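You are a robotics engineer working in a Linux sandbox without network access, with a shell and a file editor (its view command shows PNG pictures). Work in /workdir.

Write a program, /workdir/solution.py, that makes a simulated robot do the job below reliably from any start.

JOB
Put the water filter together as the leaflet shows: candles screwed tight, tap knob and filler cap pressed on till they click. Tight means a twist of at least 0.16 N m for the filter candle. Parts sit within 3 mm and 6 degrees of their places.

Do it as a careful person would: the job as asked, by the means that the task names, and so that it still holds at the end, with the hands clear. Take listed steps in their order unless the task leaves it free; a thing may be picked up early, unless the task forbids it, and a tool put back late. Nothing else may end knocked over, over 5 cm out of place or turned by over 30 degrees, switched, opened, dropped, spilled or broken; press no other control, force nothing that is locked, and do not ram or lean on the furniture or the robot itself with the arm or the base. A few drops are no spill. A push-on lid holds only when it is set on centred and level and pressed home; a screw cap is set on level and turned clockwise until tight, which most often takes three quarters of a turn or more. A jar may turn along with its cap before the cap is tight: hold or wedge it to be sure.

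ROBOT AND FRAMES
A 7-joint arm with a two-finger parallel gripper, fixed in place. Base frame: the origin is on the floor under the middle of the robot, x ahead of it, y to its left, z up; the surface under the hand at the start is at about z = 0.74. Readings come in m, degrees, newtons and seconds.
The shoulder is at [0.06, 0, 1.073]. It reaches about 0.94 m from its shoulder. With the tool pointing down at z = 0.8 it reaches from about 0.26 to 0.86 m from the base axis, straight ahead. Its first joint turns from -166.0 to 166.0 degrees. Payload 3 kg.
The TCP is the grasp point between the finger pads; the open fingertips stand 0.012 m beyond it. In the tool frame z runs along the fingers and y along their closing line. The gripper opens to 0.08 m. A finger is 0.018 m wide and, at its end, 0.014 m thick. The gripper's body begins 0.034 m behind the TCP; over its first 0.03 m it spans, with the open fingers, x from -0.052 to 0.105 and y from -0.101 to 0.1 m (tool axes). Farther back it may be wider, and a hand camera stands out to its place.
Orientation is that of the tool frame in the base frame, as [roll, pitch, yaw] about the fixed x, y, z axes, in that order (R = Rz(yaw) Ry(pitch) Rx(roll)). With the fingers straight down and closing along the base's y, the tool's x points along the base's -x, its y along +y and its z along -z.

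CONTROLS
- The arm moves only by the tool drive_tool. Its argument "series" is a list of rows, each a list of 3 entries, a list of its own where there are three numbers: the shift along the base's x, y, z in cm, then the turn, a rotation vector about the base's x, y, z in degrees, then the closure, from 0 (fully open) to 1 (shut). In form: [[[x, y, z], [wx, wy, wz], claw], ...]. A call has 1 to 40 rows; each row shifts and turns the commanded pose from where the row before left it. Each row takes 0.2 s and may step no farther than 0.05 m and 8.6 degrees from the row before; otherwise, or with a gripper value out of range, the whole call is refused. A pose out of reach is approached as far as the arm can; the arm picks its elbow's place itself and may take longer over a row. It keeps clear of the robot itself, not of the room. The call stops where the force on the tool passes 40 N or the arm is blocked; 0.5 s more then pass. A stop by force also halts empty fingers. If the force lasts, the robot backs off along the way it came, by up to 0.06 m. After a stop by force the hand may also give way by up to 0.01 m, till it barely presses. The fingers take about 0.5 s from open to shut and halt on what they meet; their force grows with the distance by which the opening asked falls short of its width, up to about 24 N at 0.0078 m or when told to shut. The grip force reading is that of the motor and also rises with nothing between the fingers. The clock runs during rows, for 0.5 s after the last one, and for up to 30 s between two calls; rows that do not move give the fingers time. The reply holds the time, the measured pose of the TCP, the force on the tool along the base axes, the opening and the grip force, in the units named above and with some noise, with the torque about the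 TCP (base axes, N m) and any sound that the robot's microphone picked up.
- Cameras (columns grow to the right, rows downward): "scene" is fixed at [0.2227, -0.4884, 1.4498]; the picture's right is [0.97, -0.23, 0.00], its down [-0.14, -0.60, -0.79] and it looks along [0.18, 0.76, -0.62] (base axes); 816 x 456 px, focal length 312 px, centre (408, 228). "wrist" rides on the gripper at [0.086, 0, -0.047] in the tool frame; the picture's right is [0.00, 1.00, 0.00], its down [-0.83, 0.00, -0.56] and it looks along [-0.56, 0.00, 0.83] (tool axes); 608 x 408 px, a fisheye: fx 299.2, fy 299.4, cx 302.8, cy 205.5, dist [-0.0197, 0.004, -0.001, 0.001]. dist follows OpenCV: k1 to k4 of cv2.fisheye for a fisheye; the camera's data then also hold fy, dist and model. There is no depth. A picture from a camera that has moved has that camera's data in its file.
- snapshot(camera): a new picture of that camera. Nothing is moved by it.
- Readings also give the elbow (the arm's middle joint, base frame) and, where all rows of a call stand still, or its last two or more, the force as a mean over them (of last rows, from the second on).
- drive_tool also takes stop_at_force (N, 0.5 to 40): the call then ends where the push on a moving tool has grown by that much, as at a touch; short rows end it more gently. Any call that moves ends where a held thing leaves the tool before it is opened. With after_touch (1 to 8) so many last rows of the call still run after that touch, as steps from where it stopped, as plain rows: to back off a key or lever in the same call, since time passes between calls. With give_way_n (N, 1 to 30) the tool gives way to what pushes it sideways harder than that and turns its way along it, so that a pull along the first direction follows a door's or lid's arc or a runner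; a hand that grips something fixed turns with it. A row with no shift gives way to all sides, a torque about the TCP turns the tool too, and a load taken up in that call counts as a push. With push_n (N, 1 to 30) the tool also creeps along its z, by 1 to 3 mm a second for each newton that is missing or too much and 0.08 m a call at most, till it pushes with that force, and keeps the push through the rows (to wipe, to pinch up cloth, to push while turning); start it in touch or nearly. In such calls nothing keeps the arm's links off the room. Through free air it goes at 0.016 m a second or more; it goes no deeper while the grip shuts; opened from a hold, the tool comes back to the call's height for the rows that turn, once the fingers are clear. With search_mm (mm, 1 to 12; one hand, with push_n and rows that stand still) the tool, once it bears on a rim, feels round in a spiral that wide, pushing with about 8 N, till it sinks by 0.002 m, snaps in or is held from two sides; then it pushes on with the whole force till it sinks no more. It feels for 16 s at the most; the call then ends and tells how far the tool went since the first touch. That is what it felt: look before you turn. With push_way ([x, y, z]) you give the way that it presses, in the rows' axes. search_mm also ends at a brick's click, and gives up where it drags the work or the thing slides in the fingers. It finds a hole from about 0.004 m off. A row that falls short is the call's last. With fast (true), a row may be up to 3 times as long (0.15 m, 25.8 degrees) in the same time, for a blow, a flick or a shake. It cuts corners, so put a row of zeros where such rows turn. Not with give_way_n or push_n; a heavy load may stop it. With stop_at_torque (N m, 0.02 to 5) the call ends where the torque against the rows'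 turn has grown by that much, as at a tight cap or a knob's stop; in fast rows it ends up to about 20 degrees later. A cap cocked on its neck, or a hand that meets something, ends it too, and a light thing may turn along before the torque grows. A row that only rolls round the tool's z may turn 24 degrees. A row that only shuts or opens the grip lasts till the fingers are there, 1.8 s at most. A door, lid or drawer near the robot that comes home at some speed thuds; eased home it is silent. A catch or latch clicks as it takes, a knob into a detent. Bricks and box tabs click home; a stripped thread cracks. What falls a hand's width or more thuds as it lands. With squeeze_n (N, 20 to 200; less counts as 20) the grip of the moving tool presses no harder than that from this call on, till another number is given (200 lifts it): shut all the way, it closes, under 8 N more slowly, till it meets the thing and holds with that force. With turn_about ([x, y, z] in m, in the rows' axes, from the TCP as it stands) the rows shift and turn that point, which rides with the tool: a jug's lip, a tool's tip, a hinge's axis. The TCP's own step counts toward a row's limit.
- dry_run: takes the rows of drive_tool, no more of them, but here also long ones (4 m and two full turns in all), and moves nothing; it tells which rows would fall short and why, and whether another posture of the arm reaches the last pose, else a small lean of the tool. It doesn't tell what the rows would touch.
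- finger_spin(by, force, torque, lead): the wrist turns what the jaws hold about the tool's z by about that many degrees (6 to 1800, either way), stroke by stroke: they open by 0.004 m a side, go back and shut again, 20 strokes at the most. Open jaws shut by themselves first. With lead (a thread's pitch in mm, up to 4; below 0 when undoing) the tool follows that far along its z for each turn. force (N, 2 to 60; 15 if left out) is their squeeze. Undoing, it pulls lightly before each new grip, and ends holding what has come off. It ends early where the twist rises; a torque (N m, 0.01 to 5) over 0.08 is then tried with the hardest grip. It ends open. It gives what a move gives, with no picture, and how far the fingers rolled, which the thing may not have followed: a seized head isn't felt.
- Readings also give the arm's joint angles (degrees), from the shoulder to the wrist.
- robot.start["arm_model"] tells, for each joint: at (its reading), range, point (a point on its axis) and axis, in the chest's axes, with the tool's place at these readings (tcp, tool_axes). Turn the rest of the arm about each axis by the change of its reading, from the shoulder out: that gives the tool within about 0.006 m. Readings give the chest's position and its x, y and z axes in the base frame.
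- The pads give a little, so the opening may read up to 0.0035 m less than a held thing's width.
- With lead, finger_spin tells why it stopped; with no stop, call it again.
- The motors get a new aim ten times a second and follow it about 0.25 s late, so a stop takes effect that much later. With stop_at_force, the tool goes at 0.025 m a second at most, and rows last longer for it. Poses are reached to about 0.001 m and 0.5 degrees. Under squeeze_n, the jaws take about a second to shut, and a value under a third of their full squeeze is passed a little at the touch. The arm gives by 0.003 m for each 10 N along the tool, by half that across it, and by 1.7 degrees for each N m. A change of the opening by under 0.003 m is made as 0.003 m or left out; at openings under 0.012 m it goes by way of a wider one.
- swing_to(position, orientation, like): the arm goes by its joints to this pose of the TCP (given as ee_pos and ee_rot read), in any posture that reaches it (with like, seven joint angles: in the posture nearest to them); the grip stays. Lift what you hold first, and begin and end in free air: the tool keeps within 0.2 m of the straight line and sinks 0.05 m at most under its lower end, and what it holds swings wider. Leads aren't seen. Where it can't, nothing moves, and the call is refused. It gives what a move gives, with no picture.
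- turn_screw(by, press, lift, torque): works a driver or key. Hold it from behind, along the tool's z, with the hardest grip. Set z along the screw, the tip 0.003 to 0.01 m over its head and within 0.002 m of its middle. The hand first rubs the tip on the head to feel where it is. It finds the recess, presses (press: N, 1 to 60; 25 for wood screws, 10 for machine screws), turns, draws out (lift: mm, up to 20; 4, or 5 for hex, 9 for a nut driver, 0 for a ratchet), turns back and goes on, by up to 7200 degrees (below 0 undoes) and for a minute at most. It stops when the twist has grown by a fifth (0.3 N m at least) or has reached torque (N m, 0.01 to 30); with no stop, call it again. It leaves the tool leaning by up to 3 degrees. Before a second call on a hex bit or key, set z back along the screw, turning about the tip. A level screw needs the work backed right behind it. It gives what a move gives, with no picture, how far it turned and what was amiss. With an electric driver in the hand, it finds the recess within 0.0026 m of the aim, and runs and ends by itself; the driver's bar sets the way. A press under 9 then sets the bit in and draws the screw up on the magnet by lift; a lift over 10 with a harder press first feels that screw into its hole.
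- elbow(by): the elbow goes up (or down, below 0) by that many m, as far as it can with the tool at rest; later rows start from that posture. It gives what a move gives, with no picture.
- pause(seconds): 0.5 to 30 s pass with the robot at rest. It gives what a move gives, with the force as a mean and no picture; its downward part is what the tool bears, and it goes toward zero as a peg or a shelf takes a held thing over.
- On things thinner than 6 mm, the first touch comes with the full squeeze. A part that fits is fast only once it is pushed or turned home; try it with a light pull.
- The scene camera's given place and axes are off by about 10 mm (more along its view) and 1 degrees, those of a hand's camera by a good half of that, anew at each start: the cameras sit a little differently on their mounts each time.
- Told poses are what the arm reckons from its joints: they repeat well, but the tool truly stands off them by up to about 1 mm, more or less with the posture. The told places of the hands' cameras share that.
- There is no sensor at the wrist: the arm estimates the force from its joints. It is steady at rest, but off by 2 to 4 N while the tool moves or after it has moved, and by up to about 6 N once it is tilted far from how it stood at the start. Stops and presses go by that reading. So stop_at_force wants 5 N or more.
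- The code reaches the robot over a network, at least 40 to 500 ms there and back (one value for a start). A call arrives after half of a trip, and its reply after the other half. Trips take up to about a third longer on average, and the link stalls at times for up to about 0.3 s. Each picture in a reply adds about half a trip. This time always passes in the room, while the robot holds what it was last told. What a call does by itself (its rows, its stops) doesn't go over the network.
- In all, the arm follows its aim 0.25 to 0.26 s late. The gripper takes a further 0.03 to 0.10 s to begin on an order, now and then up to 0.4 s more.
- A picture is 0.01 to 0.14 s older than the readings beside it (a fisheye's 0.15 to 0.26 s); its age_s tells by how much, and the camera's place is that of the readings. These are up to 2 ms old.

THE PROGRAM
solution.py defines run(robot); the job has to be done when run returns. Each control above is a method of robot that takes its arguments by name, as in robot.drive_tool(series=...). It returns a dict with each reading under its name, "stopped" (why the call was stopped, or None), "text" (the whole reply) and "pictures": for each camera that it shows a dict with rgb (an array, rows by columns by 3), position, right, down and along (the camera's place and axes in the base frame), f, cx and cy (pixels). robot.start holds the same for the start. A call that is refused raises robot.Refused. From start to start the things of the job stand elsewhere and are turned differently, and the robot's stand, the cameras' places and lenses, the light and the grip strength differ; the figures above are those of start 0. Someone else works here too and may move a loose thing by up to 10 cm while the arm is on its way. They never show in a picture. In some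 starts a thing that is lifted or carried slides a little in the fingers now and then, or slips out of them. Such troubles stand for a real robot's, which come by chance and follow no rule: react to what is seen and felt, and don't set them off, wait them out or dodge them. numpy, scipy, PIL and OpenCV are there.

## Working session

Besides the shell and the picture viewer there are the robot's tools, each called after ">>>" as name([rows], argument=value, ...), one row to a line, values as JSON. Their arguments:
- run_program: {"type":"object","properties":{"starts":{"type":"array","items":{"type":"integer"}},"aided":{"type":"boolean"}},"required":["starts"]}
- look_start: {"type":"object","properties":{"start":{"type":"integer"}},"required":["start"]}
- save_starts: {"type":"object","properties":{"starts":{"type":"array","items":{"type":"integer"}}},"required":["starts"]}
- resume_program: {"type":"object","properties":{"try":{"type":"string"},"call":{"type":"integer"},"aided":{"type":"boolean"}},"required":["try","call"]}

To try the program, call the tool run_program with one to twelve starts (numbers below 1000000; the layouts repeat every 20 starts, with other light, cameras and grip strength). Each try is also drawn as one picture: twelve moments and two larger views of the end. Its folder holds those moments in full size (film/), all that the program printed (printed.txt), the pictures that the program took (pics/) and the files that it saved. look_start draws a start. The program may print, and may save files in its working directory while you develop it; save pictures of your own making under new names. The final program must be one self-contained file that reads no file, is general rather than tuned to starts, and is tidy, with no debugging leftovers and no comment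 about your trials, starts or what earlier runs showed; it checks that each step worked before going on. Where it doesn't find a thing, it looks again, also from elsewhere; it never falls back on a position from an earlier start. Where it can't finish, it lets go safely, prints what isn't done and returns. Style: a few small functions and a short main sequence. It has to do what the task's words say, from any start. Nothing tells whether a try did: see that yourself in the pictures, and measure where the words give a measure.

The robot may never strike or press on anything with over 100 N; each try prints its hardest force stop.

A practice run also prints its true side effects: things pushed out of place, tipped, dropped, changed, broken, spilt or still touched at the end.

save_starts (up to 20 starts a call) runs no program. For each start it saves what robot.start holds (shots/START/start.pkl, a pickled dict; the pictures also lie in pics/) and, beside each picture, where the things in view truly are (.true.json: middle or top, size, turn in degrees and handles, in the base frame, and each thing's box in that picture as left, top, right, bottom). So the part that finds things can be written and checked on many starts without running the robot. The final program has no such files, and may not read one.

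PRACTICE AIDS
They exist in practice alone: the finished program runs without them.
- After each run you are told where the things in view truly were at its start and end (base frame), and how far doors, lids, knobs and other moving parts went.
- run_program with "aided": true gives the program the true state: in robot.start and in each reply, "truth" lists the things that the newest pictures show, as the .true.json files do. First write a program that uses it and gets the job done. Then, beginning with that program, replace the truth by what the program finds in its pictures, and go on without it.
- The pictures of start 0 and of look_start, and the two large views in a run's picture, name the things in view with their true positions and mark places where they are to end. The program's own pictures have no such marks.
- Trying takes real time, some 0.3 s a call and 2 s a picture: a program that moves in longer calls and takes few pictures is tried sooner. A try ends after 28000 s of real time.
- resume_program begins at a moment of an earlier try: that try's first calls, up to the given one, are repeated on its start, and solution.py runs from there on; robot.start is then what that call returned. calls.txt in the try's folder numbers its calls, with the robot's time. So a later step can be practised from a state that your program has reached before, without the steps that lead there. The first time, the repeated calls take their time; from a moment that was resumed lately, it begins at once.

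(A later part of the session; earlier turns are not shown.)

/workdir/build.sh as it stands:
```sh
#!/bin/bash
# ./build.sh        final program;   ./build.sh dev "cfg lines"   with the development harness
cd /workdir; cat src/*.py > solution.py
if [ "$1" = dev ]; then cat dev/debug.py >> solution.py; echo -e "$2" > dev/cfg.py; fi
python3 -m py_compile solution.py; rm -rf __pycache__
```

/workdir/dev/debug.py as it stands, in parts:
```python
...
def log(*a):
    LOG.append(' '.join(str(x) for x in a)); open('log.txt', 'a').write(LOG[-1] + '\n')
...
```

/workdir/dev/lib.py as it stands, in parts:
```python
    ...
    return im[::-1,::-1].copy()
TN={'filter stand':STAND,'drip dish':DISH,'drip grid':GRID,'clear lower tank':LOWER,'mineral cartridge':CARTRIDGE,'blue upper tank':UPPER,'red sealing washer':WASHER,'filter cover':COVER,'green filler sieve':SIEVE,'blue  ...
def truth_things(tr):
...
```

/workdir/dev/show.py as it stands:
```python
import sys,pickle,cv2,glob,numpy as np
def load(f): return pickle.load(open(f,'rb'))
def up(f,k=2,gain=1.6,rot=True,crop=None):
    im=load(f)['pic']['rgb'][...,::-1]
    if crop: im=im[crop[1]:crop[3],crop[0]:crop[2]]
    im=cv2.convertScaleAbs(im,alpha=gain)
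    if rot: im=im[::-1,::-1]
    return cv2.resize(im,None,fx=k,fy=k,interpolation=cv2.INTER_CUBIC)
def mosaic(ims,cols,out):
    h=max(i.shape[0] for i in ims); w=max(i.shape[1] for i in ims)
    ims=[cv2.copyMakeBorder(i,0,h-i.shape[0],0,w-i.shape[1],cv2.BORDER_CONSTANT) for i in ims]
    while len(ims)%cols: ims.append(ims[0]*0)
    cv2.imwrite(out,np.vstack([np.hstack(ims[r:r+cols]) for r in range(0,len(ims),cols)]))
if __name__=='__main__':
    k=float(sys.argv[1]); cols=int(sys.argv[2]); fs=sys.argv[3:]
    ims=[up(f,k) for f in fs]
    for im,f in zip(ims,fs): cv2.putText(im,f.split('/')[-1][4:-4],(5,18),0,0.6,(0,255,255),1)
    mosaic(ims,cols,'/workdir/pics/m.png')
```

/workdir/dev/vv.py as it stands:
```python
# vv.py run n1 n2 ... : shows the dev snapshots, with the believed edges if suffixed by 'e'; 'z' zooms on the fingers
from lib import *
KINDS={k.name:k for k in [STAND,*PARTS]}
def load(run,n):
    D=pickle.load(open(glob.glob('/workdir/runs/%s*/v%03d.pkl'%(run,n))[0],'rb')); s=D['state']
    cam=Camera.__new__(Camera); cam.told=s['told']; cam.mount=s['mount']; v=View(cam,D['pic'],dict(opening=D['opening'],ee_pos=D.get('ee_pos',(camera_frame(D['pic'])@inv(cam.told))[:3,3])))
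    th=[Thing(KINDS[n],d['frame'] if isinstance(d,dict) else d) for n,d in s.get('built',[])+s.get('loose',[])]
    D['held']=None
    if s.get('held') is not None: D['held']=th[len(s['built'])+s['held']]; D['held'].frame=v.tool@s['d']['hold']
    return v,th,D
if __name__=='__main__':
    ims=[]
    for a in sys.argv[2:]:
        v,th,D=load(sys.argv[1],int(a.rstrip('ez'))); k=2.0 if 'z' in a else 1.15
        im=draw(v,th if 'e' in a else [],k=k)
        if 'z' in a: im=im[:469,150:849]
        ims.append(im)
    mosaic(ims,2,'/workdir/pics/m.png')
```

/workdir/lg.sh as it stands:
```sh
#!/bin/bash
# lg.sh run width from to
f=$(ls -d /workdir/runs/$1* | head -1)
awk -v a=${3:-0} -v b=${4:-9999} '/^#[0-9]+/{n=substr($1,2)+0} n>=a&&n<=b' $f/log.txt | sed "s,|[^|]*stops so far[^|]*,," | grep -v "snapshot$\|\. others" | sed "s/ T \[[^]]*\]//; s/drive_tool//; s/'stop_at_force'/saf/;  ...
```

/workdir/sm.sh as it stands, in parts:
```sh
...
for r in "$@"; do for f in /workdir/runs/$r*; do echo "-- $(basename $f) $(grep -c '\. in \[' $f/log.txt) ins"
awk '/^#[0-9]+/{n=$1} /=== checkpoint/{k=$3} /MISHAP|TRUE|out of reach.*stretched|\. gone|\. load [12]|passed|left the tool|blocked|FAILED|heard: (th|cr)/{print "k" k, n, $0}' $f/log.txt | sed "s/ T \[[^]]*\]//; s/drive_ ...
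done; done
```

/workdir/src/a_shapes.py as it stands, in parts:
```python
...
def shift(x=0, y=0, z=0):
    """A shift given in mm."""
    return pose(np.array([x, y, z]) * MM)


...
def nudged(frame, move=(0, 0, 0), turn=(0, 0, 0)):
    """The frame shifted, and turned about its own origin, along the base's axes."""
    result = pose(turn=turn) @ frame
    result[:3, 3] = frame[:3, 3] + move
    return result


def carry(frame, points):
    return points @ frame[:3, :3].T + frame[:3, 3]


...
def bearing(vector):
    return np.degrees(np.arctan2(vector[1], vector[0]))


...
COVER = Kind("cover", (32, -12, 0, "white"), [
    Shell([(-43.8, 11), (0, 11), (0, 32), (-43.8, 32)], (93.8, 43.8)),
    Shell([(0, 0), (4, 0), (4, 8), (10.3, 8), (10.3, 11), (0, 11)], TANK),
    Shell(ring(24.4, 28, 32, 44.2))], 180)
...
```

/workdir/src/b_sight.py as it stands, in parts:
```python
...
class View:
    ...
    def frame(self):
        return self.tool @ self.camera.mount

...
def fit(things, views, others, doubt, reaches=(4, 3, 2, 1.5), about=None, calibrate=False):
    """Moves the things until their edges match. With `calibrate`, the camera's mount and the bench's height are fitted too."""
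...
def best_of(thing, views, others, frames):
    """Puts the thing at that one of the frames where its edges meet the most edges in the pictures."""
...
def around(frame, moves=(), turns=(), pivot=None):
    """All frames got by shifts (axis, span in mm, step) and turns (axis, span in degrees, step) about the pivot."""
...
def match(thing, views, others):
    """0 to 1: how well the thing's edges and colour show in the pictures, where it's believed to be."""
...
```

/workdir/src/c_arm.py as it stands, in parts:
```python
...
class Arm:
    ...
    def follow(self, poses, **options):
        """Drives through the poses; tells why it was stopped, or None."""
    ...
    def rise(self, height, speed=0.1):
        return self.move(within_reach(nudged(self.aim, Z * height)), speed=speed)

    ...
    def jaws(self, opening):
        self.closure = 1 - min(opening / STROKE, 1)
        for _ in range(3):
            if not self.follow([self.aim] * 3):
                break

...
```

```bash
cd /workdir && ./lg.sh 024_start35 170 143 166; echo; ./lg.sh 024_start29 170 296 312; cd dev; python3 vv.py 024_start28 75ez 78ez 78z
```

```text
#143 {} t304 p [0.4822, 0.5409, 0.9754] F [1.0, 0.7, 0.0] o15.0 
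#144 {} t307 p [0.4814, 0.5411, 1.0254] F [2.7, -0.4, 2.7] o15.0 
 . seated [-0. -0.6 -0.1] 0.4 tank m0.86 S [-1.5 0.2 171.9] up [0.1 -0.4] yaw 0.4 H [0.8 -44.9 114.2] err [-0.6 -0.3 -0.] tilt 0
#146 {} t308 p [0.4814, 0.5411, 1.0253] F [2.8, -0.5, 2.7] o15.0 
=== checkpoint 6 call 146 cpu 34
#147 {} t314 p [0.5852, 0.3078, 0.8411] F [2.1, 1.0, 2.2] o51.0 
 . confirm rival 0.96 washer m0.96 S [238. -140.2 0.] up [-0. -0.] yaw -0.0 H [2.6 -0.3 101.] err [-0.5 0.3 0.1] tilt 0
#149 {saf: 6} t319 p [0.5853, 0.3059, 0.7568] F [3.0, 0.0, 2.0] o51.0 
#150 {saf: 6} t322 p [0.5849, 0.3057, 0.7568] F [2.9, -0.1, 2.4] o51.0 
 . confirm rival 0.85 washer m0.85 S [237.5 -139.6 0.] up [-0. -0.] yaw -0.0 H [-0.1 0.5 16.7] err [-0.5 1. 0.1] tilt 0
 . joint washer m0.87 S [237.9 -140.1 0.] up [-0. -0.] yaw -0.0 H [0.4 0.3 16.7] err [-0.5 0.4 0.1] tilt 0
#152 {} t324 p [0.5849, 0.3057, 0.7567] F [2.4, 0.0, 2.6] o30.3 
#153 {} t326 p [0.5844, 0.3054, 0.7866] F [4.5, 0.0, 2.2] o30.3 
 . load 0 1.8 px washer m0.60 S [237.9 -140.3 30.5] up [0.1 0.1] yaw -0.3 H [0.2 0. 16.1] err [0.3 0.2 -0.5] tilt 1
#155 {} t332 p [0.4722, 0.6192, 0.9815] F [3.2, 0.2, 1.2] o30.3 
 . load 0 0.3 px washer m0.68 S [-63.2 2.2 225.5] up [-0.3 -0.] yaw 36.7 H [0.3 0. 15.9] err [0.3 0. -0.4] tilt 1
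 . base tank m0.66 S [-1.7 -0.1 172.] up [-0. -0.] yaw 0.2 H [53.2 -31.5 69.4] err [-0.9 -0.1 0.1] tilt 0
#157 {saf: 6} t335 p [0.472, 0.6171, 0.9558] F [2.4, 0.0, 1.4] o30.3 
#158 {saf: 6} t338 p [0.4715, 0.6164, 0.9571] F [1.4, 0.3, 1.3] o30.3 
 . load 0 0.3 px washer m0.66 S [-61.7 -0.3 201.2] up [-0.4 -0.] yaw 37.2 H [0.3 0. 15.9] err [-0.4 0.2 0.2] tilt 1
#160 {saf: 5} t340 p [0.4716, 0.6163, 0.954] F [0.7, 1.1, 1.4] o30.3 
 . in [0.1 -0. -1.6] washer m0.00 S [-61.7 -0.4 197.9] up [0.2 0.3] yaw 37.2 H [0.2 0. 16.1] err [-0.4 0.1 -0.1] tilt 0
#161 {} t341 p [0.4716, 0.6163, 0.954] F [0.7, 1.1, 1.4] o36.3 
#162 {} t343 p [0.4719, 0.6161, 1.0035] F [1.9, -1.5, 1.4] o36.3 
 . seated [0.6 -0.4 0.3] 0.7 washer m0.95 S [-61.1 -0.8 176.3] up [0.6 -0.3] yaw 0.2 H [1. 0. 87.1] err [-0.3 -0.7 0.4] tilt 0
#164 {} t344 p [0.472, 0.6161, 1.0034] F [1.9, -1.6, 1.3] o36.3 
=== checkpoint 7 call 164 cpu 36
#165 {} t349 p [0.5574, 0.3661, 0.8401] F [2.4, 0.2, 2.6] o51.3 
 . confirm rival 0.96 washer m0.96 S [177.5 -119.6 0.] up [-0. -0.] yaw -0.0 H [3.5 -1.4 100.] err [-0.7 0.6 0.1] tilt 0

#296 {} t870 p [0.8397, -0.2733, 0.8173] F [0.3, 0.0, -1.1] o55.9 
 . load 0 2.2 px cover m0.62 S [311. 73.4 30.6] up [0.1 0.5] yaw 3.4 H [10.5 0.4 45.4] err [-1.1 -1.2 1.9] tilt 0
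#298 {} t876 p [0.767, 0.0387, 1.0642] F [0.3, -0.1, 1.2] o55.9 
 . load 0 0.7 px cover m0.62 S [-0.1 0. 277.9] up [-0.4 0.] yaw 0.8 H [10.8 0.3 45.] err [-0.7 -0.7 1.1] tilt 1
 . base tank m0.76 S [-1. -0.7 172.] up [0. -0.] yaw 0.3 H [40.9 2.7 146.5] err [0.5 0. 0.1] tilt 0
#300 {saf: 6} t880 p [0.7663, 0.039, 1.0368] F [0.6, -0.1, -1.4] o55.9 
 . load 0 0.8 px cover m0.64 S [-0.4 -0.8 250.6] up [-0.5 0.] yaw 0.3 H [10.9 0.3 44.9] err [-1.5 -0.4 1.8] tilt 1
#302 {saf: 5} t881 p [0.7664, 0.0389, 1.0326] F [1.7, -0.5, 0.3] o55.9  4: FORCE
 . in [0.4 -0.3 5.4] cover m0.00 S [-0.5 -0.3 245.9] up [-0.3 -0.1] yaw 0.4 H [10.5 0.4 45.4] err [-1.1 -0.3 1.2] tilt 1
#303 {} t884 p [0.7663, 0.0392, 1.0624] F [-1.0, -0.5, -1.4] o55.9 
 . load 0 0.9 px cover m0.63 S [-0.9 -0.9 276.1] up [-0.1 0.2] yaw 0.3 H [10.9 0.2 44.9] err [-0.5 -1. 1.4] tilt 0
 . base tank m0.76 S [-1.1 0.6 172.] up [0. -0.] yaw 0.3 H [38.9 0.4 145.2] err [0.8 0.1 0.1] tilt 0
#305 {saf: 6} t887 p [0.7665, 0.0395, 1.0375] F [1.8, 0.2, 2.0] o55.9 
#306 {saf: 6} t890 p [0.7675, 0.0389, 1.0368] F [1.5, 1.0, -0.8] o55.9 
#307 {saf: 6} t892 p [0.7673, 0.0394, 1.0373] F [0.5, 2.8, 0.1] o55.9 
 . load 0 1.0 px cover m0.65 S [-1.1 0.1 251.] up [-0.1 0.3] yaw 0.3 H [11. 0.2 44.9] err [-0.6 -0.8 1.3] tilt 0
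#309 {saf: 5} t894 p [0.7674, 0.0396, 1.0322] F [-1.2, 0.4, 0.7] o55.9  4: FORCE
 . in [0.1 0.3 5.] cover m0.00 S [-1.6 0.7 245.6] up [0.2 0.] yaw 0.5 H [10.5 0.4 45.4] err [-0.1 -0.4 0.8] tilt 0
#310 {} t896 p [0.7674, 0.0398, 1.0623] F [-0.2, 1.3, -0.1] o55.9 
 . load 0 1.2 px cover m0.63 S [-1.5 0.1 276.] up [-0.2 0.5] yaw 0.3 H [11.1 0.2 44.9] err [-1.5 -0.4 1.2] tilt 0
 . base tank m0.75 S [-1.3 1. 172.] up [0. -0.] yaw 0.4 H [39.6 0.2 144.9] err [1.3 0.3 0.1] tilt 0
#312 {saf: 6} t900 p [0.7678, 0.0375, 1.0372] F [0.3, 0.8, -0.4] o55.9 
```

View /workdir/pics/m.png

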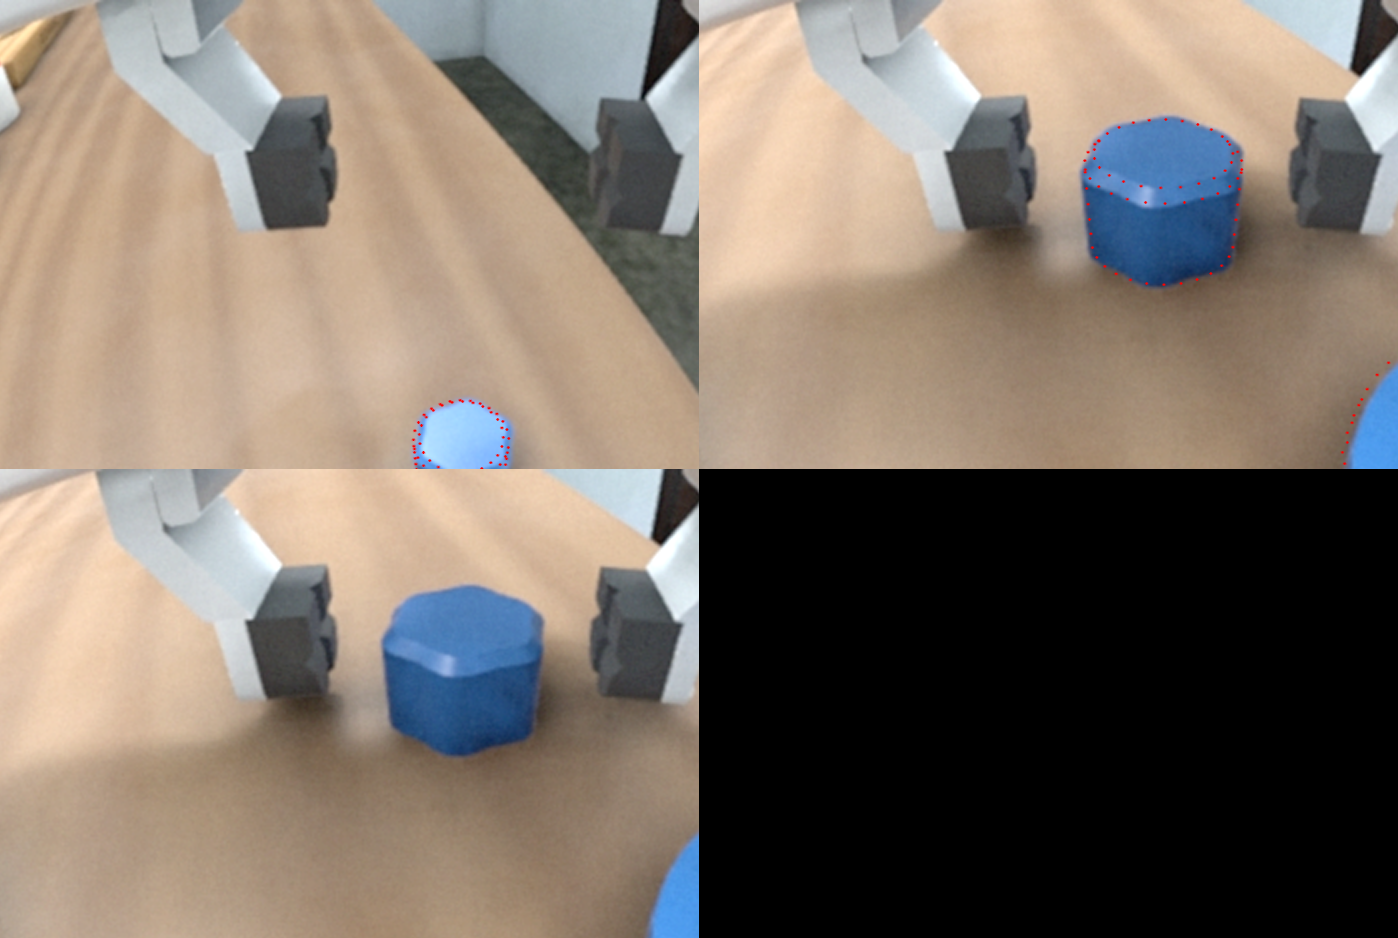

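```bash
cd /workdir && for r in 024_start29 024_start35 024_start38; do echo "-- $r"; grep -E "finger_spin|\. in \[.*candle|seated.*candle" runs/$r/log.txt | sed "s/{'by': 1440[^}]*}//; s/ F \[[^]]*\]//; s/ T \[[^]]*\]//; s/ q \[[^]]*\]//; s/  */ /g; s/\[ /[/g; s/ yaw [-0-9.]*//" | cut -c1-330; done; cd dev; python3 vv.py 024_start29 301e 304e
```

```text
-- 024_start29
 . in [0.7 0.3 5.6] candle m0.00 S [-62. 1.1 189.6] up [0.2 -0.2] H [-1.7 0.2 72.4] err [1.4 0.8 0.8] tilt 0
#244 finger_spin t578 p [0.7684, 0.1005, 0.9978] o37.2 |fingers rolled: 1050.0|strokes: 7
#245 finger_spin t598 p [0.7683, 0.1008, 0.9977] o36.2 |fingers rolled: 32.0|strokes: 2|stopped: the twist at the wrist rose to the torque asked for
#246 finger_spin t610 p [0.7688, 0.1003, 0.9978] o36.2 |fingers rolled: 2.0|strokes: 2|stopped: the twist at the wrist rose to the torque asked for
 . seated [1.2 -1.1 0.2] 0.5 candle m0.71 S [-60.2 -1. 184.2] up [-0.3 -0.4] H [1.1 -0.4 123.6] err [0.2 0.5 0.3] tilt 0
 . in [0.8 0.3 5.2] candle m0.00 S [-0.9 0.8 189.2] up [0.4 0. ] H [0.1 0.2 73.8] err [1.1 0.7 0.4] tilt 0
#264 finger_spin t708 p [0.7691, 0.04, 0.998] o36.0 |fingers rolled: 1060.0|strokes: 7
#265 finger_spin t728 p [0.7691, 0.0399, 0.9979] o36.2 |fingers rolled: 22.0|strokes: 2|stopped: the twist at the wrist rose to the torque asked for
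 . seated [-1.2 0.5 -0.2] 0.5 candle m0.70 S [-1.4 0.6 183.8] up [-0.5 0.1] H [0.7 1.7 124. ] err [0.9 0.7 -0.1] tilt 0
 . in [0.6 0. 5.3] candle m0.00 S [58. 1.9 189.3] up [0.3 -0. ] H [-0.3 0.3 72.8] err [1.9 0.8 0.5] tilt 0
#282 finger_spin t816 p [0.7685, -0.0205, 0.996] o36.0 |fingers rolled: 1050.0|strokes: 7
#283 finger_spin t836 p [0.7681, -0.0205, 0.996] o36.0 |fingers rolled: 32.0|strokes: 2|stopped: the twist at the wrist rose to the torque asked for
#284 finger_spin t847 p [0.7681, -0.0206, 0.9961] o36.0 |fingers rolled: 2.0|strokes: 2|stopped: the twist at the wrist rose to the torque asked for
 . seated [-0.6 -2.4 -0.4] 0.3 candle m0.65 S [57.8 -1.1 183.6] up [0.2 -0.2] H [-3.1 0. 122.6] err [-0.2 1.1 -0.3] tilt 0
-- 024_start35
 . in [0.5 0.3 5.1] candle m0.00 S [-61.5 -0. 189.1] up [0.1 0.2] H [0.1 1.7 72.7] err [0.1 0.3 0.1] tilt 0
#219 finger_spin t519 p [0.4717, 0.6132, 0.999] o36.9 |fingers rolled: 1050.0|strokes: 7
#220 finger_spin t540 p [0.4732, 0.6139, 0.9993] o35.7 |fingers rolled: 42.0|strokes: 2|stopped: the twist at the wrist rose to the torque asked for
#221 finger_spin t551 p [0.4736, 0.6135, 0.9995] o36.0 |fingers rolled: 2.0|strokes: 2|stopped: the twist at the wrist rose to the torque asked for
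#222 finger_spin t563 p [0.4732, 0.6135, 0.9992] o36.3 |fingers rolled: 2.0|strokes: 2|stopped: the twist at the wrist rose to the torque asked for
#223 finger_spin t576 p [0.4733, 0.6138, 0.9992] o36.9 |fingers rolled: 17.0|strokes: 2|stopped: the twist at the wrist rose to the torque asked for
#224 finger_spin t587 p [0.4735, 0.614, 0.9992] o36.0 |fingers rolled: 2.0|strokes: 2|stopped: the twist at the wrist rose to the torque asked for
-- 024_start38
 . in [0.4 0.1 10.2] candle m0.00 S [-59.5 0.7 194.2] up [0.1 -0.1] H [2. 0.2 73.5] err [-0.8 1. 5. ] tilt 0
 . in [-0.4 0.5 21.4] candle m0.00 S [-60.8 0.2 205.4] up [0.4 0.1] H [-6.4 2.6 73.3] err [-0.8 1.5 5.1] tilt 4
 . in [-1. 1. 7.7] candle m0.00 S [-59.9 0.2 191.7] up [0.1 -0. ] H [-10.8 4. 75.9] err [-1.4 3. 2.5] tilt 0
#268 finger_spin t615 p [0.4713, 0.6165, 1.0054] o35.6 |fingers rolled: 1050.0|strokes: 7
#269 finger_spin t640 p [0.4698, 0.6175, 1.0107] o0.0 |fingers rolled: 87.0|strokes: 2|stopped: the grip shut on nothing
#270 finger_spin t642 p [0.4697, 0.6176, 1.0107] o0.0 |fingers rolled: 0.0|strokes: 0|stopped: the jaws are shut, and hold nothing
#271 finger_spin t645 p [0.4697, 0.6176, 1.0107] o0.0 |fingers rolled: 0.0|strokes: 0|stopped: the jaws are shut, and hold nothing
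#272 finger_spin t647 p [0.4697, 0.6176, 1.0107] o0.0 |fingers rolled: 0.0|strokes: 0|stopped: the jaws are shut, and hold nothing
#273 finger_spin t649 p [0.4697, 0.6176, 1.0107] o0.0 |fingers rolled: 0.0|strokes: 0|stopped: the jaws are shut, and hold nothing
```

View /workdir/pics/m.png

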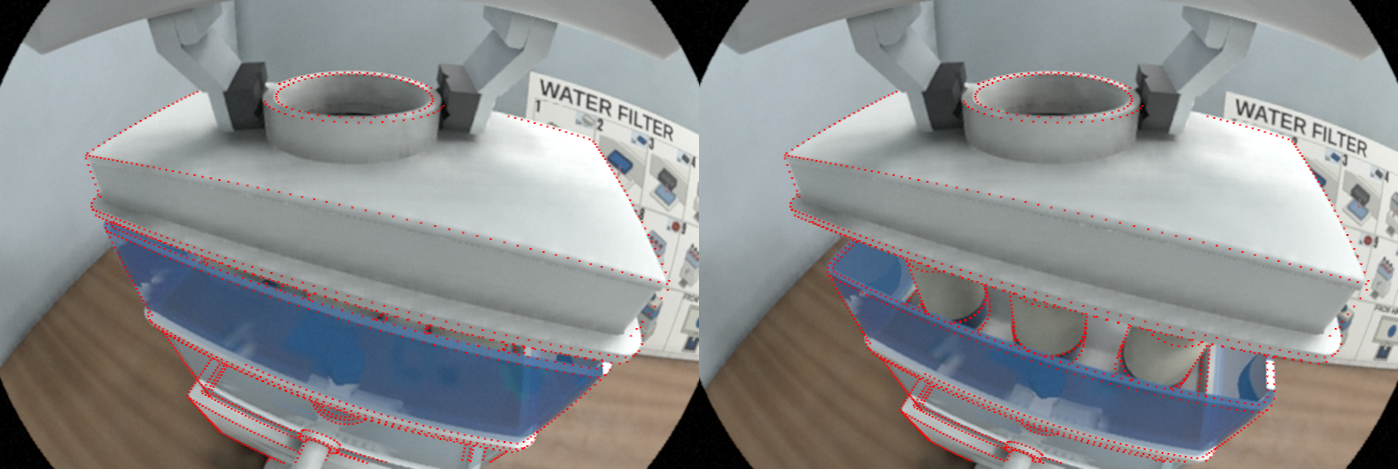

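```bash
cd /workdir/dev && cat lib.py | head -30; cat > t_cover.py <<'EOF'
from vv import *
import re
for run, ns in [('024_start29', [293,295,297,299,301,304,308,311]), ('024_start31', None), ('024_start33', None)]:
    if ns is None:
        txt = open('/workdir/runs/%s/log.txt' % run).read(); a = txt.index('checkpoint 12'); b = txt.index('checkpoint 13')
        ns = [int(x) for x in re.findall(r'#(\d+) snapshot', txt[a:b])]
    for n in ns:
        try: v, th, D = load(run, n)
        except Exception: continue
        c = D['held'] or next(t for t in th if t.kind is COVER)
        T = [t for t in D['truth'] if t['name'] == 'filter cover']
        if not T: continue
        T = T[0]; y0 = bearing(c.frame[:3, 0]); m0 = match(c, [v], th)
        if D['held']:
            pinch = v.tool @ shift(z=8); best_of(c, [v], th, around(c.frame, [], [(c.frame[:3, 2], 6, 0.5)]))
            fit([c], [v], th, np.array([1, 0.05, 1, 1, 2, 2]), about=pinch)
        print(run, n, 'held' if D['held'] else '', 'true', T.get('turn'), T['tilt'], 'belief %.1f m%.2f' % (y0, m0), 'free %.1f m%.2f' % (bearing(c.frame[:3, 0]), match(c, [v], th)), ((carry(c.frame, c.kind.box.mean(0)) - T['centre']) * 1000).round(1))
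EOF
python3 t_cover.py; python3 -c "
import pickle; D=pickle.load(open('/workdir/runs/024_start29/v297.pkl','rb')); print(D['truth'][0])"
```

```text
import os,sys,pickle,glob,time
for f in ('a_shapes','b_sight','c_arm','d_plan'): exec(open(f'/workdir/src/{f}.py').read())
sys.path.insert(0,'/workdir/dev')
from show import mosaic
def draw(view,things,others=None,k=1.5,crop=None):
    im=(255*(view.lens['rgb'][...,::-1]/np.percentile(view.lens['rgb'],99.5)).clip(0,1)**0.75).astype('u1'); im=cv2.resize(im,None,fx=k,fy=k,interpolation=cv2.INTER_CUBIC); al=[]
    for t in things:
        e=view.edges_of(t,others if others is not None else things)
        if not len(e): continue
        for p in (view.project(carry(t.frame,e[:,0]))+0.5)*k-0.5: cv2.circle(im,(int(p[0]*16),int(p[1]*16)),int(6*k),(0,0,255),-1,cv2.LINE_AA,4); al.append(p)
    if crop and al:
        lo=np.maximum(np.min(al,0)-crop*k,0).astype(int); hi=(np.max(al,0)+crop*k).astype(int); im=im[lo[1]:hi[1],lo[0]:hi[0]]
    return im[::-1,::-1].copy()
TN={'filter stand':STAND,'drip dish':DISH,'drip grid':GRID,'clear lower tank':LOWER,'mineral cartridge':CARTRIDGE,'blue upper tank':UPPER,'red sealing washer':WASHER,'filter cover':COVER,'green filler sieve':SIEVE,'blue tap knob':KNOB,'filter candle':CANDLE,'blue filler cap':CAP}
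def truth_things(tr):
    d={(t['name'],tuple(t['centre'])):t for t in tr}; out=[]
    for t in d.values():
        if t['name'] not in TN: continue
        k=TN[t['name']]; T=pose([*t['centre'][:2],t['foot_top_z'][0]],Z*t['yaw'])@shift(y={STAND:39,LOWER:30}.get(k,0)); out.append(Thing(k,T))
    return out
def err(t,TT):
    c=[q for q in TT if q.kind is t.kind]
    if not c: return np.full(4,np.nan)
    q=min(c,key=lambda q:norm(q.place-t.place)); P=t.kind.period
    return np.r_[(t.place-q.place)/MM,((bearing(t.frame[:3,0])-bearing(q.frame[:3,0])+P/2)%P-P/2) if P else 0]
024_start29 297 held true None 0 belief -87.0 m0.37 free -86.7 m0.61 [-1.1 -1.3  1.9]
024_start29 299 held true None 1 belief -89.3 m0.54 free -89.3 m0.62 [-0.7 -0.6  1.1]
024_start29 301 held true None 1 belief -89.8 m0.57 free -89.9 m0.64 [-1.5 -0.4  1.8]
024_start29 304 held true None 0 belief -89.8 m0.56 free -89.8 m0.62 [-0.5 -1.   1.3]
024_start29 308 held true None 0 belief -89.8 m0.59 free -89.8 m0.64 [-0.6 -0.8  1.2]
024_start29 311 held true None 0 belief -89.8 m0.57 free -89.8 m0.62 [-1.4 -0.4  1.2]
024_start31 269  true None 0 belief -37.5 m0.67 free -37.5 m0.67 [ 0.  -1.5 -1.3]
024_start31 271  true None 0 belief -37.4 m0.69 free -37.4 m0.69 [-0.4 -0.6 -1.3]
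024_start31 274 held true None 0 belief -37.4 m0.58 free -37.5 m0.64 [-0.4 -1.6 -1. ]
024_start31 276 held true None 0 belief -44.8 m0.67 free -45.2 m0.68 [ 0.8 -0.7 -1.3]
024_start31 280 held true None 0 belief -45.9 m0.68 free -46.1 m0.66 [-0.  -0.4 -1. ]
024_start31 284  true None 0 belief -45.6 m0.71 free -45.6 m0.71 [ 0.  -0.5 -1.3]
024_start33 293  true None 0 belief -40.5 m0.81 free -40.5 m0.81 [-2.7  1.3 -0.3]
024_start33 296  true None 0 belief -40.5 m0.80 free -40.5 m0.80 [-1.2  0.5 -0.3]
024_start33 299 held true None 0 belief -40.4 m0.29 free -40.3 m0.69 [-0.8 -0.2  0.2]
024_start33 303 held true None 0 belief -44.2 m0.62 free -44.5 m0.67 [-1.1 -1.   0.2]
024_start33 307 held true None 0 belief -44.1 m0.61 free -44.4 m0.68 [-0.8  0.1  0.1]
024_start33 310 held true None 1 belief -44.1 m0.38 free -44.9 m0.68 [-0.9 -0.   0.1]
024_start33 313 held true None 0 belief -44.6 m0.52 free -45.2 m0.68 [-1.1 -0.3 -0.4]
024_start33 317  true None 0 belief -44.4 m0.51 free -44.4 m0.51 [-0.6 -0.5 -0.3]
{'name': 'drip dish', 'centre': [0.671, 0.04, 0.754], 'size': [0.08, 0.056, 0.014], 'yaw': -90.0, 'tilt': 0, 'foot_top_z': [0.747, 0.761]}
```

```bash
cd /workdir/dev && sed -i "s/T.get('turn')/T['yaw']/" t_cover.py && python3 t_cover.py | head -8; cd ..; ./lg.sh 024_start29 170 286 296; grep -E "\. in \[.*cover" runs/02[124]_*/log.txt | awk '{print substr($1,6,11), $4,$5,$6,$7,$8}' | tr '\n' ';'; cd dev; python3 vv.py 024_start29 297e 304ez 304z 297z
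```

```text
024_start29 297 held true -87.0 0 belief -87.0 m0.37 free -86.7 m0.61 [-1.1 -1.3  1.9]
024_start29 299 held true -89.0 1 belief -89.3 m0.54 free -89.3 m0.62 [-0.7 -0.6  1.1]
024_start29 301 held true -90.0 1 belief -89.8 m0.57 free -89.9 m0.64 [-1.5 -0.4  1.8]
024_start29 304 held true -90.0 0 belief -89.8 m0.56 free -89.8 m0.62 [-0.5 -1.   1.3]
024_start29 308 held true -90.0 0 belief -89.8 m0.59 free -89.8 m0.64 [-0.6 -0.8  1.2]
024_start29 311 held true -90.0 0 belief -89.8 m0.57 free -89.8 m0.62 [-1.4 -0.4  1.2]
024_start31 269  true -37.0 0 belief -37.5 m0.67 free -37.5 m0.67 [ 0.  -1.5 -1.3]
024_start31 271  true -37.0 0 belief -37.4 m0.69 free -37.4 m0.69 [-0.4 -0.6 -1.3]
#286 {} t850 p [0.7675, -0.0206, 1.0463] F [1.8, 0.3, 0.5] o42.0 
 . seated [-0.6 -2.4 -0.4] 0.3 candle m0.65 S [57.8 -1.1 183.6] up [0.2 -0.2] yaw 1.0 H [-3.1 0. 122.6] err [-0.2 1.1 -0.3] tilt 0
#288 {} t852 p [0.7675, -0.0206, 1.0462] F [2.0, 0.4, 0.6] o42.0 
=== checkpoint 12 call 288 cpu 51
#289 {} t858 p [0.8371, -0.2745, 0.8624] F [-0.5, 1.5, 2.8] o76.1 
 . confirm rival 0.62 cover m0.62 S [310.3 74. -0.] up [0. -0.] yaw 3.2 H [27.7 0.9 119.2] err [0.4 0.5 0.2] tilt 0
#291 {saf: 6} t863 p [0.8394, -0.2728, 0.788] F [0.4, 1.3, 3.9] o76.1 
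 . confirm rival 0.44 cover m0.48 S [312.7 74.8 -0.] up [0. -0.] yaw 3.4 H [10.4 -2.3 46.8] err [1.1 -1.9 0.2] tilt 0
 . joint cover m0.47 S [312.5 74.5 0.] up [0. -0.] yaw 3.4 H [10.5 -2. 46.8] err [0.9 -1.7 0.2] tilt 0
#293 {saf: 6} t866 p [0.8397, -0.2735, 0.7879] F [0.8, 1.8, 2.1] o76.1 | 4: FORCE
 . confirm rival 0.45 cover m0.53 S [312.7 75. 0.] up [0. -0.] yaw 3.4 H [10. -1.7 46.8] err [0.3 -1.9 0.2] tilt 0
 . joint cover m0.43 S [312.5 74.9 0.] up [0. -0.] yaw 3.4 H [10. -1.4 46.8] err [0.2 -1.7 0.2] tilt 0
#295 {} t868 p [0.8399, -0.2736, 0.7879] F [1.9, 1.2, 1.1] o55.9 
#296 {} t870 p [0.8397, -0.2733, 0.8173] F [0.3, 0.0, -1.1] o55.9 
021_start23 [ 0.1 -0. 1.1] cover;022_start21 [0.1 0.2 0.5] cover m0.00;022_start24 [ 0.2 -0.1 1.3] cover;022_start27 [-0.2 0.1 2.9] cover m0.00;024_start28 [-0.3 -0.4 0.5] cover m0.00;024_start29 [ 0.4 -0.3 5.4] cover;024_start29 [0.1 0.3 5. ] cover;024_start29 [-0.4 0.2 5. ] cover;024_start29 [-0. -0.2 5.8] cover m0.00;024_start29 [ 0.2 -0.5 5. ];024_start29 [0.3 0.1 6. ] cover;024_start29 [-0.5 -0.2 8.3] cover m0.00;024_start29 [0.3 0.4 8.7] cover m0.00;024_start29 [ 0.3 -0.1 8.5] cover;024_start29 [0.1 0.2 8. ] cover;024_start31 [ 0. -0.3 0.4] cover;024_start32 [-0.5 -0.3 0.9] cover m0.00;024_start33 [-0.1 -0. 3.5] cover m0.00;024_start33 [0.5 0.3 0.4] cover m0.00;024_start34 [-0.1 0.3 5.8] cover m0.00;024_start34 [-0.1 -0.1 1. ] cover;024_start36 [-0. 0. 0.5] cover m0.00;024_start39 [ 0.5 -0.5 0.7] cover;
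```

View /workdir/pics/m.png

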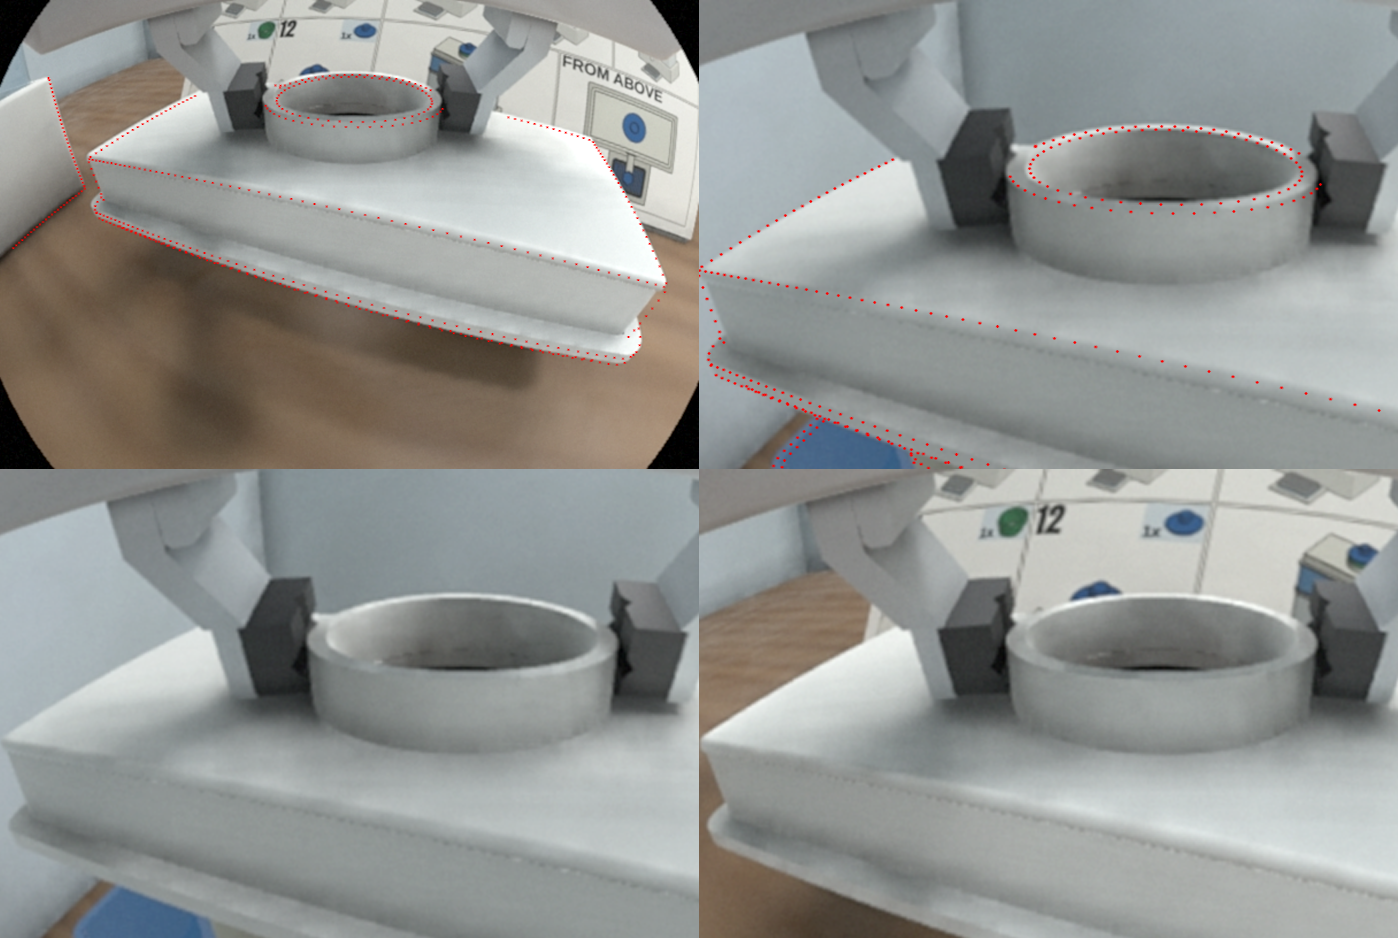

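```bash
cd /workdir && cat > dev/x31.py <<'EOF'
arm.aim = arm.tool; arm.closure = 1
def tr():
    r = robot.snapshot(camera='wrist')
    for t in r['truth']:
        if t['name'] in ('filter cover', 'blue upper tank', 'filter candle', 'clear lower tank'): log('   >>', t['name'], t['centre'], t['yaw'], t['tilt'], t['foot_top_z'])
tr()
for k in range(12):
    arm.follow([nudged(arm.aim, -Z*0.001)]*4)
    if k in (5, 8, 11): tr()
arm.jaws(0.062); tr()
arm.rise(0.05); tr()
EOF
./build.sh dev "RESUME=('024_start29',12)\nTEST='/workdir/dev/x31.py'"
```

```text
(no output)
```

>>> resume_program(try="024_start29", call=301, aided=true)

```text
start 29: the program ran to its end; ended at 903 s after 20 calls; force stops 0; side effects: none; picture: runs/025_start29/film.png
truly, at the start (base frame, m): drip dish middle [0.575, 0.098, 0.747], turned -81.0 degrees; drip grid middle [0.56, -0.023, 0.749], turned -101.0 degrees; clear lower tank middle [0.656, 0.359, 0.79], turned -89.0 degrees; mineral cartridge middle [0.625, 0.193, 0.778], turned -70.0 degrees; blue upper tank middle [0.852, 0.279, 0.778], turned -84.0 degrees; red sealing washer middle [0.712, -0.129, 0.744], turned -104.0 degrees; red sealing washer middle [0.654, -0.184, 0.744], turned -93.0 degrees; red sealing washer middle [0.651, -0.264, 0.744], turned -87.0 degrees; filter cover middle [0.842, -0.272, 0.762], turned -87.0 degrees; green filler sieve middle [0.545, -0.138, 0.755], turned -98.0 degrees; blue tap knob middle [0.602, -0.352, 0.749], turned -98.0 degrees; filter candle middle [0.775, -0.126, 0.777], turned -94.0 degrees; filter candle middle [0.737, -0.229, 0.777], turned -98.0 degrees; filter candle middle [0.674, -0.339, 0.777], turned -77.0 degrees; blue filler cap middle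 [0.566, -0.247, 0.754], turned -86.0 degrees
truly, at the end (base frame, m): drip dish middle [0.671, 0.04, 0.754], turned -90.0 degrees; drip grid middle [0.671, 0.041, 0.76], turned -89.0 degrees; clear lower tank middle [0.739, 0.04, 0.874], turned -90.0 degrees; mineral cartridge middle [0.768, 0.04, 0.866], turned -109.0 degrees; blue upper tank middle [0.769, 0.04, 0.95], turned -90.0 degrees; filter cover middle [0.769, 0.041, 1.003], turned -90.0 degrees; green filler sieve middle [0.545, -0.138, 0.755], turned -98.0 degrees; blue tap knob middle [0.672, 0.04, 0.871], turned 32.0 degrees; filter candle middle [0.769, 0.04, 0.961], turned 35.0 degrees; blue filler cap middle [0.566, -0.247, 0.754], turned -86.0 degrees; filter stand middle [0.73, 0.04, 0.785], turned -90.0 degrees
```

```bash
cd /workdir && ./lg.sh 025_start29 120 0 312 | sed 's/ o5.*//'
```

```text
 >> clear lower tank [0.738, 0.04, 0.874] -90.0 0 [0.824, 0.924]
 >> blue upper tank [0.768, 0.04, 0.95] -90.0 0 [0.912, 0.988]
 >> filter cover [0.77, 0.04, 1.011] -90.0 1 [0.988, 1.034]
 >> filter candle [0.768, 0.1, 0.961] -142.0 0 [0.924, 0.998]
 >> filter candle [0.768, -0.02, 0.961] -103.0 0 [0.924, 0.998]
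 >> filter candle [0.768, 0.04, 0.961] 35.0 0 [0.924, 0.998]
#290 {} t882 p [0.7666, 0.0389, 1.0363] F [0.8, -0.2, -1.3]
#291 {} t883 p [0.7665, 0.039, 1.035] F [1.1, 0.5, -1.0]
#292 {} t884 p [0.7668, 0.0388, 1.0342] F [1.0, 0.4, -0.9]
#293 {} t886 p [0.7662, 0.039, 1.0331] F [0.2, -0.5, -0.3]
#294 {} t887 p [0.766, 0.0388, 1.0326] F [-0.7, -0.7, 1.3]
#295 {} t889 p [0.7657, 0.0391, 1.0321] F [-1.2, -0.7, 1.2]
 >> clear lower tank [0.738, 0.04, 0.874] -90.0 0 [0.824, 0.924]
 >> blue upper tank [0.768, 0.04, 0.95] -90.0 0 [0.912, 0.988]
 >> filter cover [0.769, 0.04, 1.006] -90.0 1 [0.983, 1.03]
 >> filter candle [0.768, 0.1, 0.961] -142.0 0 [0.924, 0.998]
 >> filter candle [0.768, -0.02, 0.961] -103.0 0 [0.924, 0.998]
 >> filter candle [0.768, 0.04, 0.961] 35.0 0 [0.924, 0.998]
#297 {} t890 p [0.7659, 0.039, 1.0295] F [-0.8, -0.6, 1.0]
#298 {} t892 p [0.7659, 0.039, 1.0294] F [-0.3, -0.9, 1.8]
#299 {} t894 p [0.7662, 0.039, 1.0288] F [0.4, -0.8, 3.5]
 >> clear lower tank [0.739, 0.04, 0.874] -90.0 0 [0.824, 0.924]
 >> blue upper tank [0.769, 0.04, 0.95] -90.0 0 [0.912, 0.988]
 >> filter cover [0.769, 0.04, 1.003] -90.0 0 [0.981, 1.026]
 >> filter candle [0.768, 0.1, 0.961] -142.0 0 [0.924, 0.998]
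 >> filter candle [0.769, -0.02, 0.961] -103.0 0 [0.924, 0.998]
 >> filter candle [0.769, 0.04, 0.961] 35.0 0 [0.924, 0.998]
#301 {} t895 p [0.7661, 0.0389, 1.0286] F [1.0, -0.9, 5.1]
#302 {} t897 p [0.7661, 0.039, 1.0285] F [0.5, -0.7, 6.3]
#303 {} t898 p [0.7661, 0.039, 1.0285] F [0.2, -0.8, 8.1]
 >> clear lower tank [0.739, 0.04, 0.874] -90.0 0 [0.824, 0.924]
 >> blue upper tank [0.769, 0.04, 0.95] -90.0 0 [0.912, 0.988]
 >> filter cover [0.769, 0.04, 1.003] -90.0 0 [0.981, 1.025]
 >> filter candle [0.768, 0.1, 0.961] -142.0 0 [0.924, 0.998]
 >> filter candle [0.769, -0.02, 0.961] -103.0 0 [0.924, 0.998]
 >> filter candle [0.769, 0.04, 0.961] 35.0 0 [0.924, 0.998]
#305 {} t900 p [0.7659, 0.0391, 1.0285] F [0.4, 0.2, 2.9] o61.9 
 >> clear lower tank [0.739, 0.04, 0.874] -90.0 0 [0.824, 0.924]
 >> blue upper tank [0.769, 0.04, 0.95] -90.0 0 [0.912, 0.988]
 >> filter cover [0.769, 0.041, 1.003] -90.0 0 [0.981, 1.025]
 >> filter candle [0.768, 0.1, 0.961] -142.0 0 [0.924, 0.998]
 >> filter candle [0.769, -0.02, 0.961] -103.0 0 [0.924, 0.998]
 >> filter candle [0.769, 0.04, 0.961] 35.0 0 [0.924, 0.998]
#307 {} t902 p [0.7659, 0.0389, 1.0749] F [1.4, 1.0, 1.3] o61.9 
 >> clear lower tank [0.739, 0.04, 0.874] -90.0 0 [0.824, 0.924]
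 >> blue upper tank [0.769, 0.04, 0.95] -90.0 0 [0.912, 0.988]
 >> filter cover [0.769, 0.041, 1.003] -90.0 0 [0.981, 1.025]
 >> filter candle [0.768, 0.1, 0.961] -142.0 0 [0.924, 0.998]
 >> filter candle [0.769, -0.02, 0.961] -103.0 0 [0.924, 0.998]
 >> filter candle [0.769, 0.04, 0.961] 35.0 0 [0.924, 0.998]
```

```bash
cd /workdir && python3 - <<'EOF'
import re,glob,collections,numpy as np
ins=collections.defaultdict(list); se=collections.defaultdict(list); base=collections.defaultdict(list)
for f in sorted(glob.glob('runs/024_*/log.txt')):
    k=0
    for l in open(f):
        m=re.match(r'=== checkpoint (\d+)',l)
        if m: k=int(m[1]); k=6 if 6<=k<=8 else 9 if 9<=k<=11 else k
        m=re.match(r'\s+\. in \[([^]]*)\]',l)
        if m: ins[k].append(float(m[1].split()[2]))
        m=re.match(r'\s+\. seated \[([^]]*)\] (\S+) \S+ m(\S+)',l)
        if m: se[k].append([*map(float,m[1].split()),float(m[2]),float(m[3])])
np.set_printoptions(precision=1,suppress=True,linewidth=200)
for k in sorted(ins):
    a=np.array(se[k]); print(k,'in',np.sort(ins[k])[[0,len(ins[k])//2]],np.sort(ins[k])[-6:],'| seated |xy|max %.1f z %.1f..%.1f tilt %.1f m>=%.2f'%(np.abs(a[:,:2]).max(),a[:,2].min(),a[:,2].max(),a[:,3].max(),a[:,4].min()))
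EOF
cat dev/t_hold.py | head -40
```

```text
0 in [-1.4 -0.9] [-0.9 -0.9 -0.9 -0.9 -0.7 -0.6] | seated |xy|max 4.2 z -0.7..2.4 tilt 1.5 m>=0.51
1 in [0.5 0.9] [0.9 0.9 0.9 1.  1.1 1.2] | seated |xy|max 1.5 z 0.2..1.2 tilt 0.3 m>=0.76
2 in [0.1 0.5] [0.5 0.7 0.7 0.8 0.8 1.2] | seated |xy|max 1.2 z -0.1..1.2 tilt 0.3 m>=0.75
3 in [-1.1 -0.9] [-0.9 -0.8 -0.8 -0.6 -0.3 -0.3] | seated |xy|max 2.4 z 1.6..3.4 tilt 1.3 m>=0.50
4 in [0.4 0.6] [0.6 0.6 0.7 0.9 0.9 0.9] | seated |xy|max 1.3 z 0.2..1.7 tilt 1.6 m>=0.57
5 in [ 0.3 11.5] [13.  13.1 13.1 13.1 13.1 13.2] | seated |xy|max 1.9 z -0.4..0.9 tilt 0.4 m>=0.80
6 in [-1.7 -0.8] [-0.3 -0.2 -0.2 -0.1 -0.1  0. ] | seated |xy|max 4.7 z -1.5..3.8 tilt 1.4 m>=0.45
9 in [3.5 5.4] [ 5.5  5.6  5.6  7.7 10.2 21.4] | seated |xy|max 2.4 z -1.7..0.3 tilt 0.7 m>=0.62
12 in [0.4 5. ] [5.8 6.  8.  8.3 8.5 8.7] | seated |xy|max 1.3 z 0.3..0.9 tilt 0.1 m>=0.77
13 in [0.3 0.7] [0.4 0.6 0.7 0.7 0.9 1.1] | seated |xy|max 1.1 z 0.2..0.9 tilt 0.2 m>=0.91
14 in [2.1 2.3] [2.3 2.3 2.3 2.5 2.5 2.7] | seated |xy|max 0.8 z 0.5..1.2 tilt 0.5 m>=0.74
from vv import *
np.set_printoptions(suppress=True,linewidth=200,precision=1)
kinds=sys.argv[1].split(',')
for run in sys.argv[2:]:
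    first=None;last=None;n=0
    for f in sorted(glob.glob('/workdir/runs/%s*/v*.pkl'%run)):
        s=pickle.load(open(f,'rb'))['state']
        if s.get('held') is None: first=None; continue
        if not any(k in s['loose'][s['held']][0] for k in kinds): continue
        v,th,D=load(run,int(f[-7:-4])); t=D['held']
        if first is None: first=s['d']['hold']; n=0; print(run,t.kind.name,'pred',first[:3,3]/MM)
        n+=1
        if n>6: continue
        out=[]; x,y,z=v.tool[:3,:3].T; pinch=v.tool@shift(z=8)
        for doubt,search in (([1,.05,1,1,2,.1],0),([1,.05,1,1,2,.1],1)):
            t.frame=kept=v.tool@first; m0=match(t,[v],th)
            if search: best_of(t,[v],th,around(kept,[(x,2,1),(z,2,1)],[(x,4,1),(y,4,1)],pinch[:3,3]))
            fit([t],[v],th,np.array(doubt),about=pinch); h=inv(v.tool)@t.frame
            out.append('%s %s %.1fpx m%.2f'%((h-first)[:3,3]/MM,turn_between(first,h),drift(t,v,kept),match(t,[v],th)))
        tr=[q['tilt'] for q in D['truth'] if TN.get(q['name']) is t.kind]
        print('  ',f[-7:-4],'m%.2f'%m0,' | '.join(out),'tilt %.1f'%tilt(t.frame),tr[:1])
```

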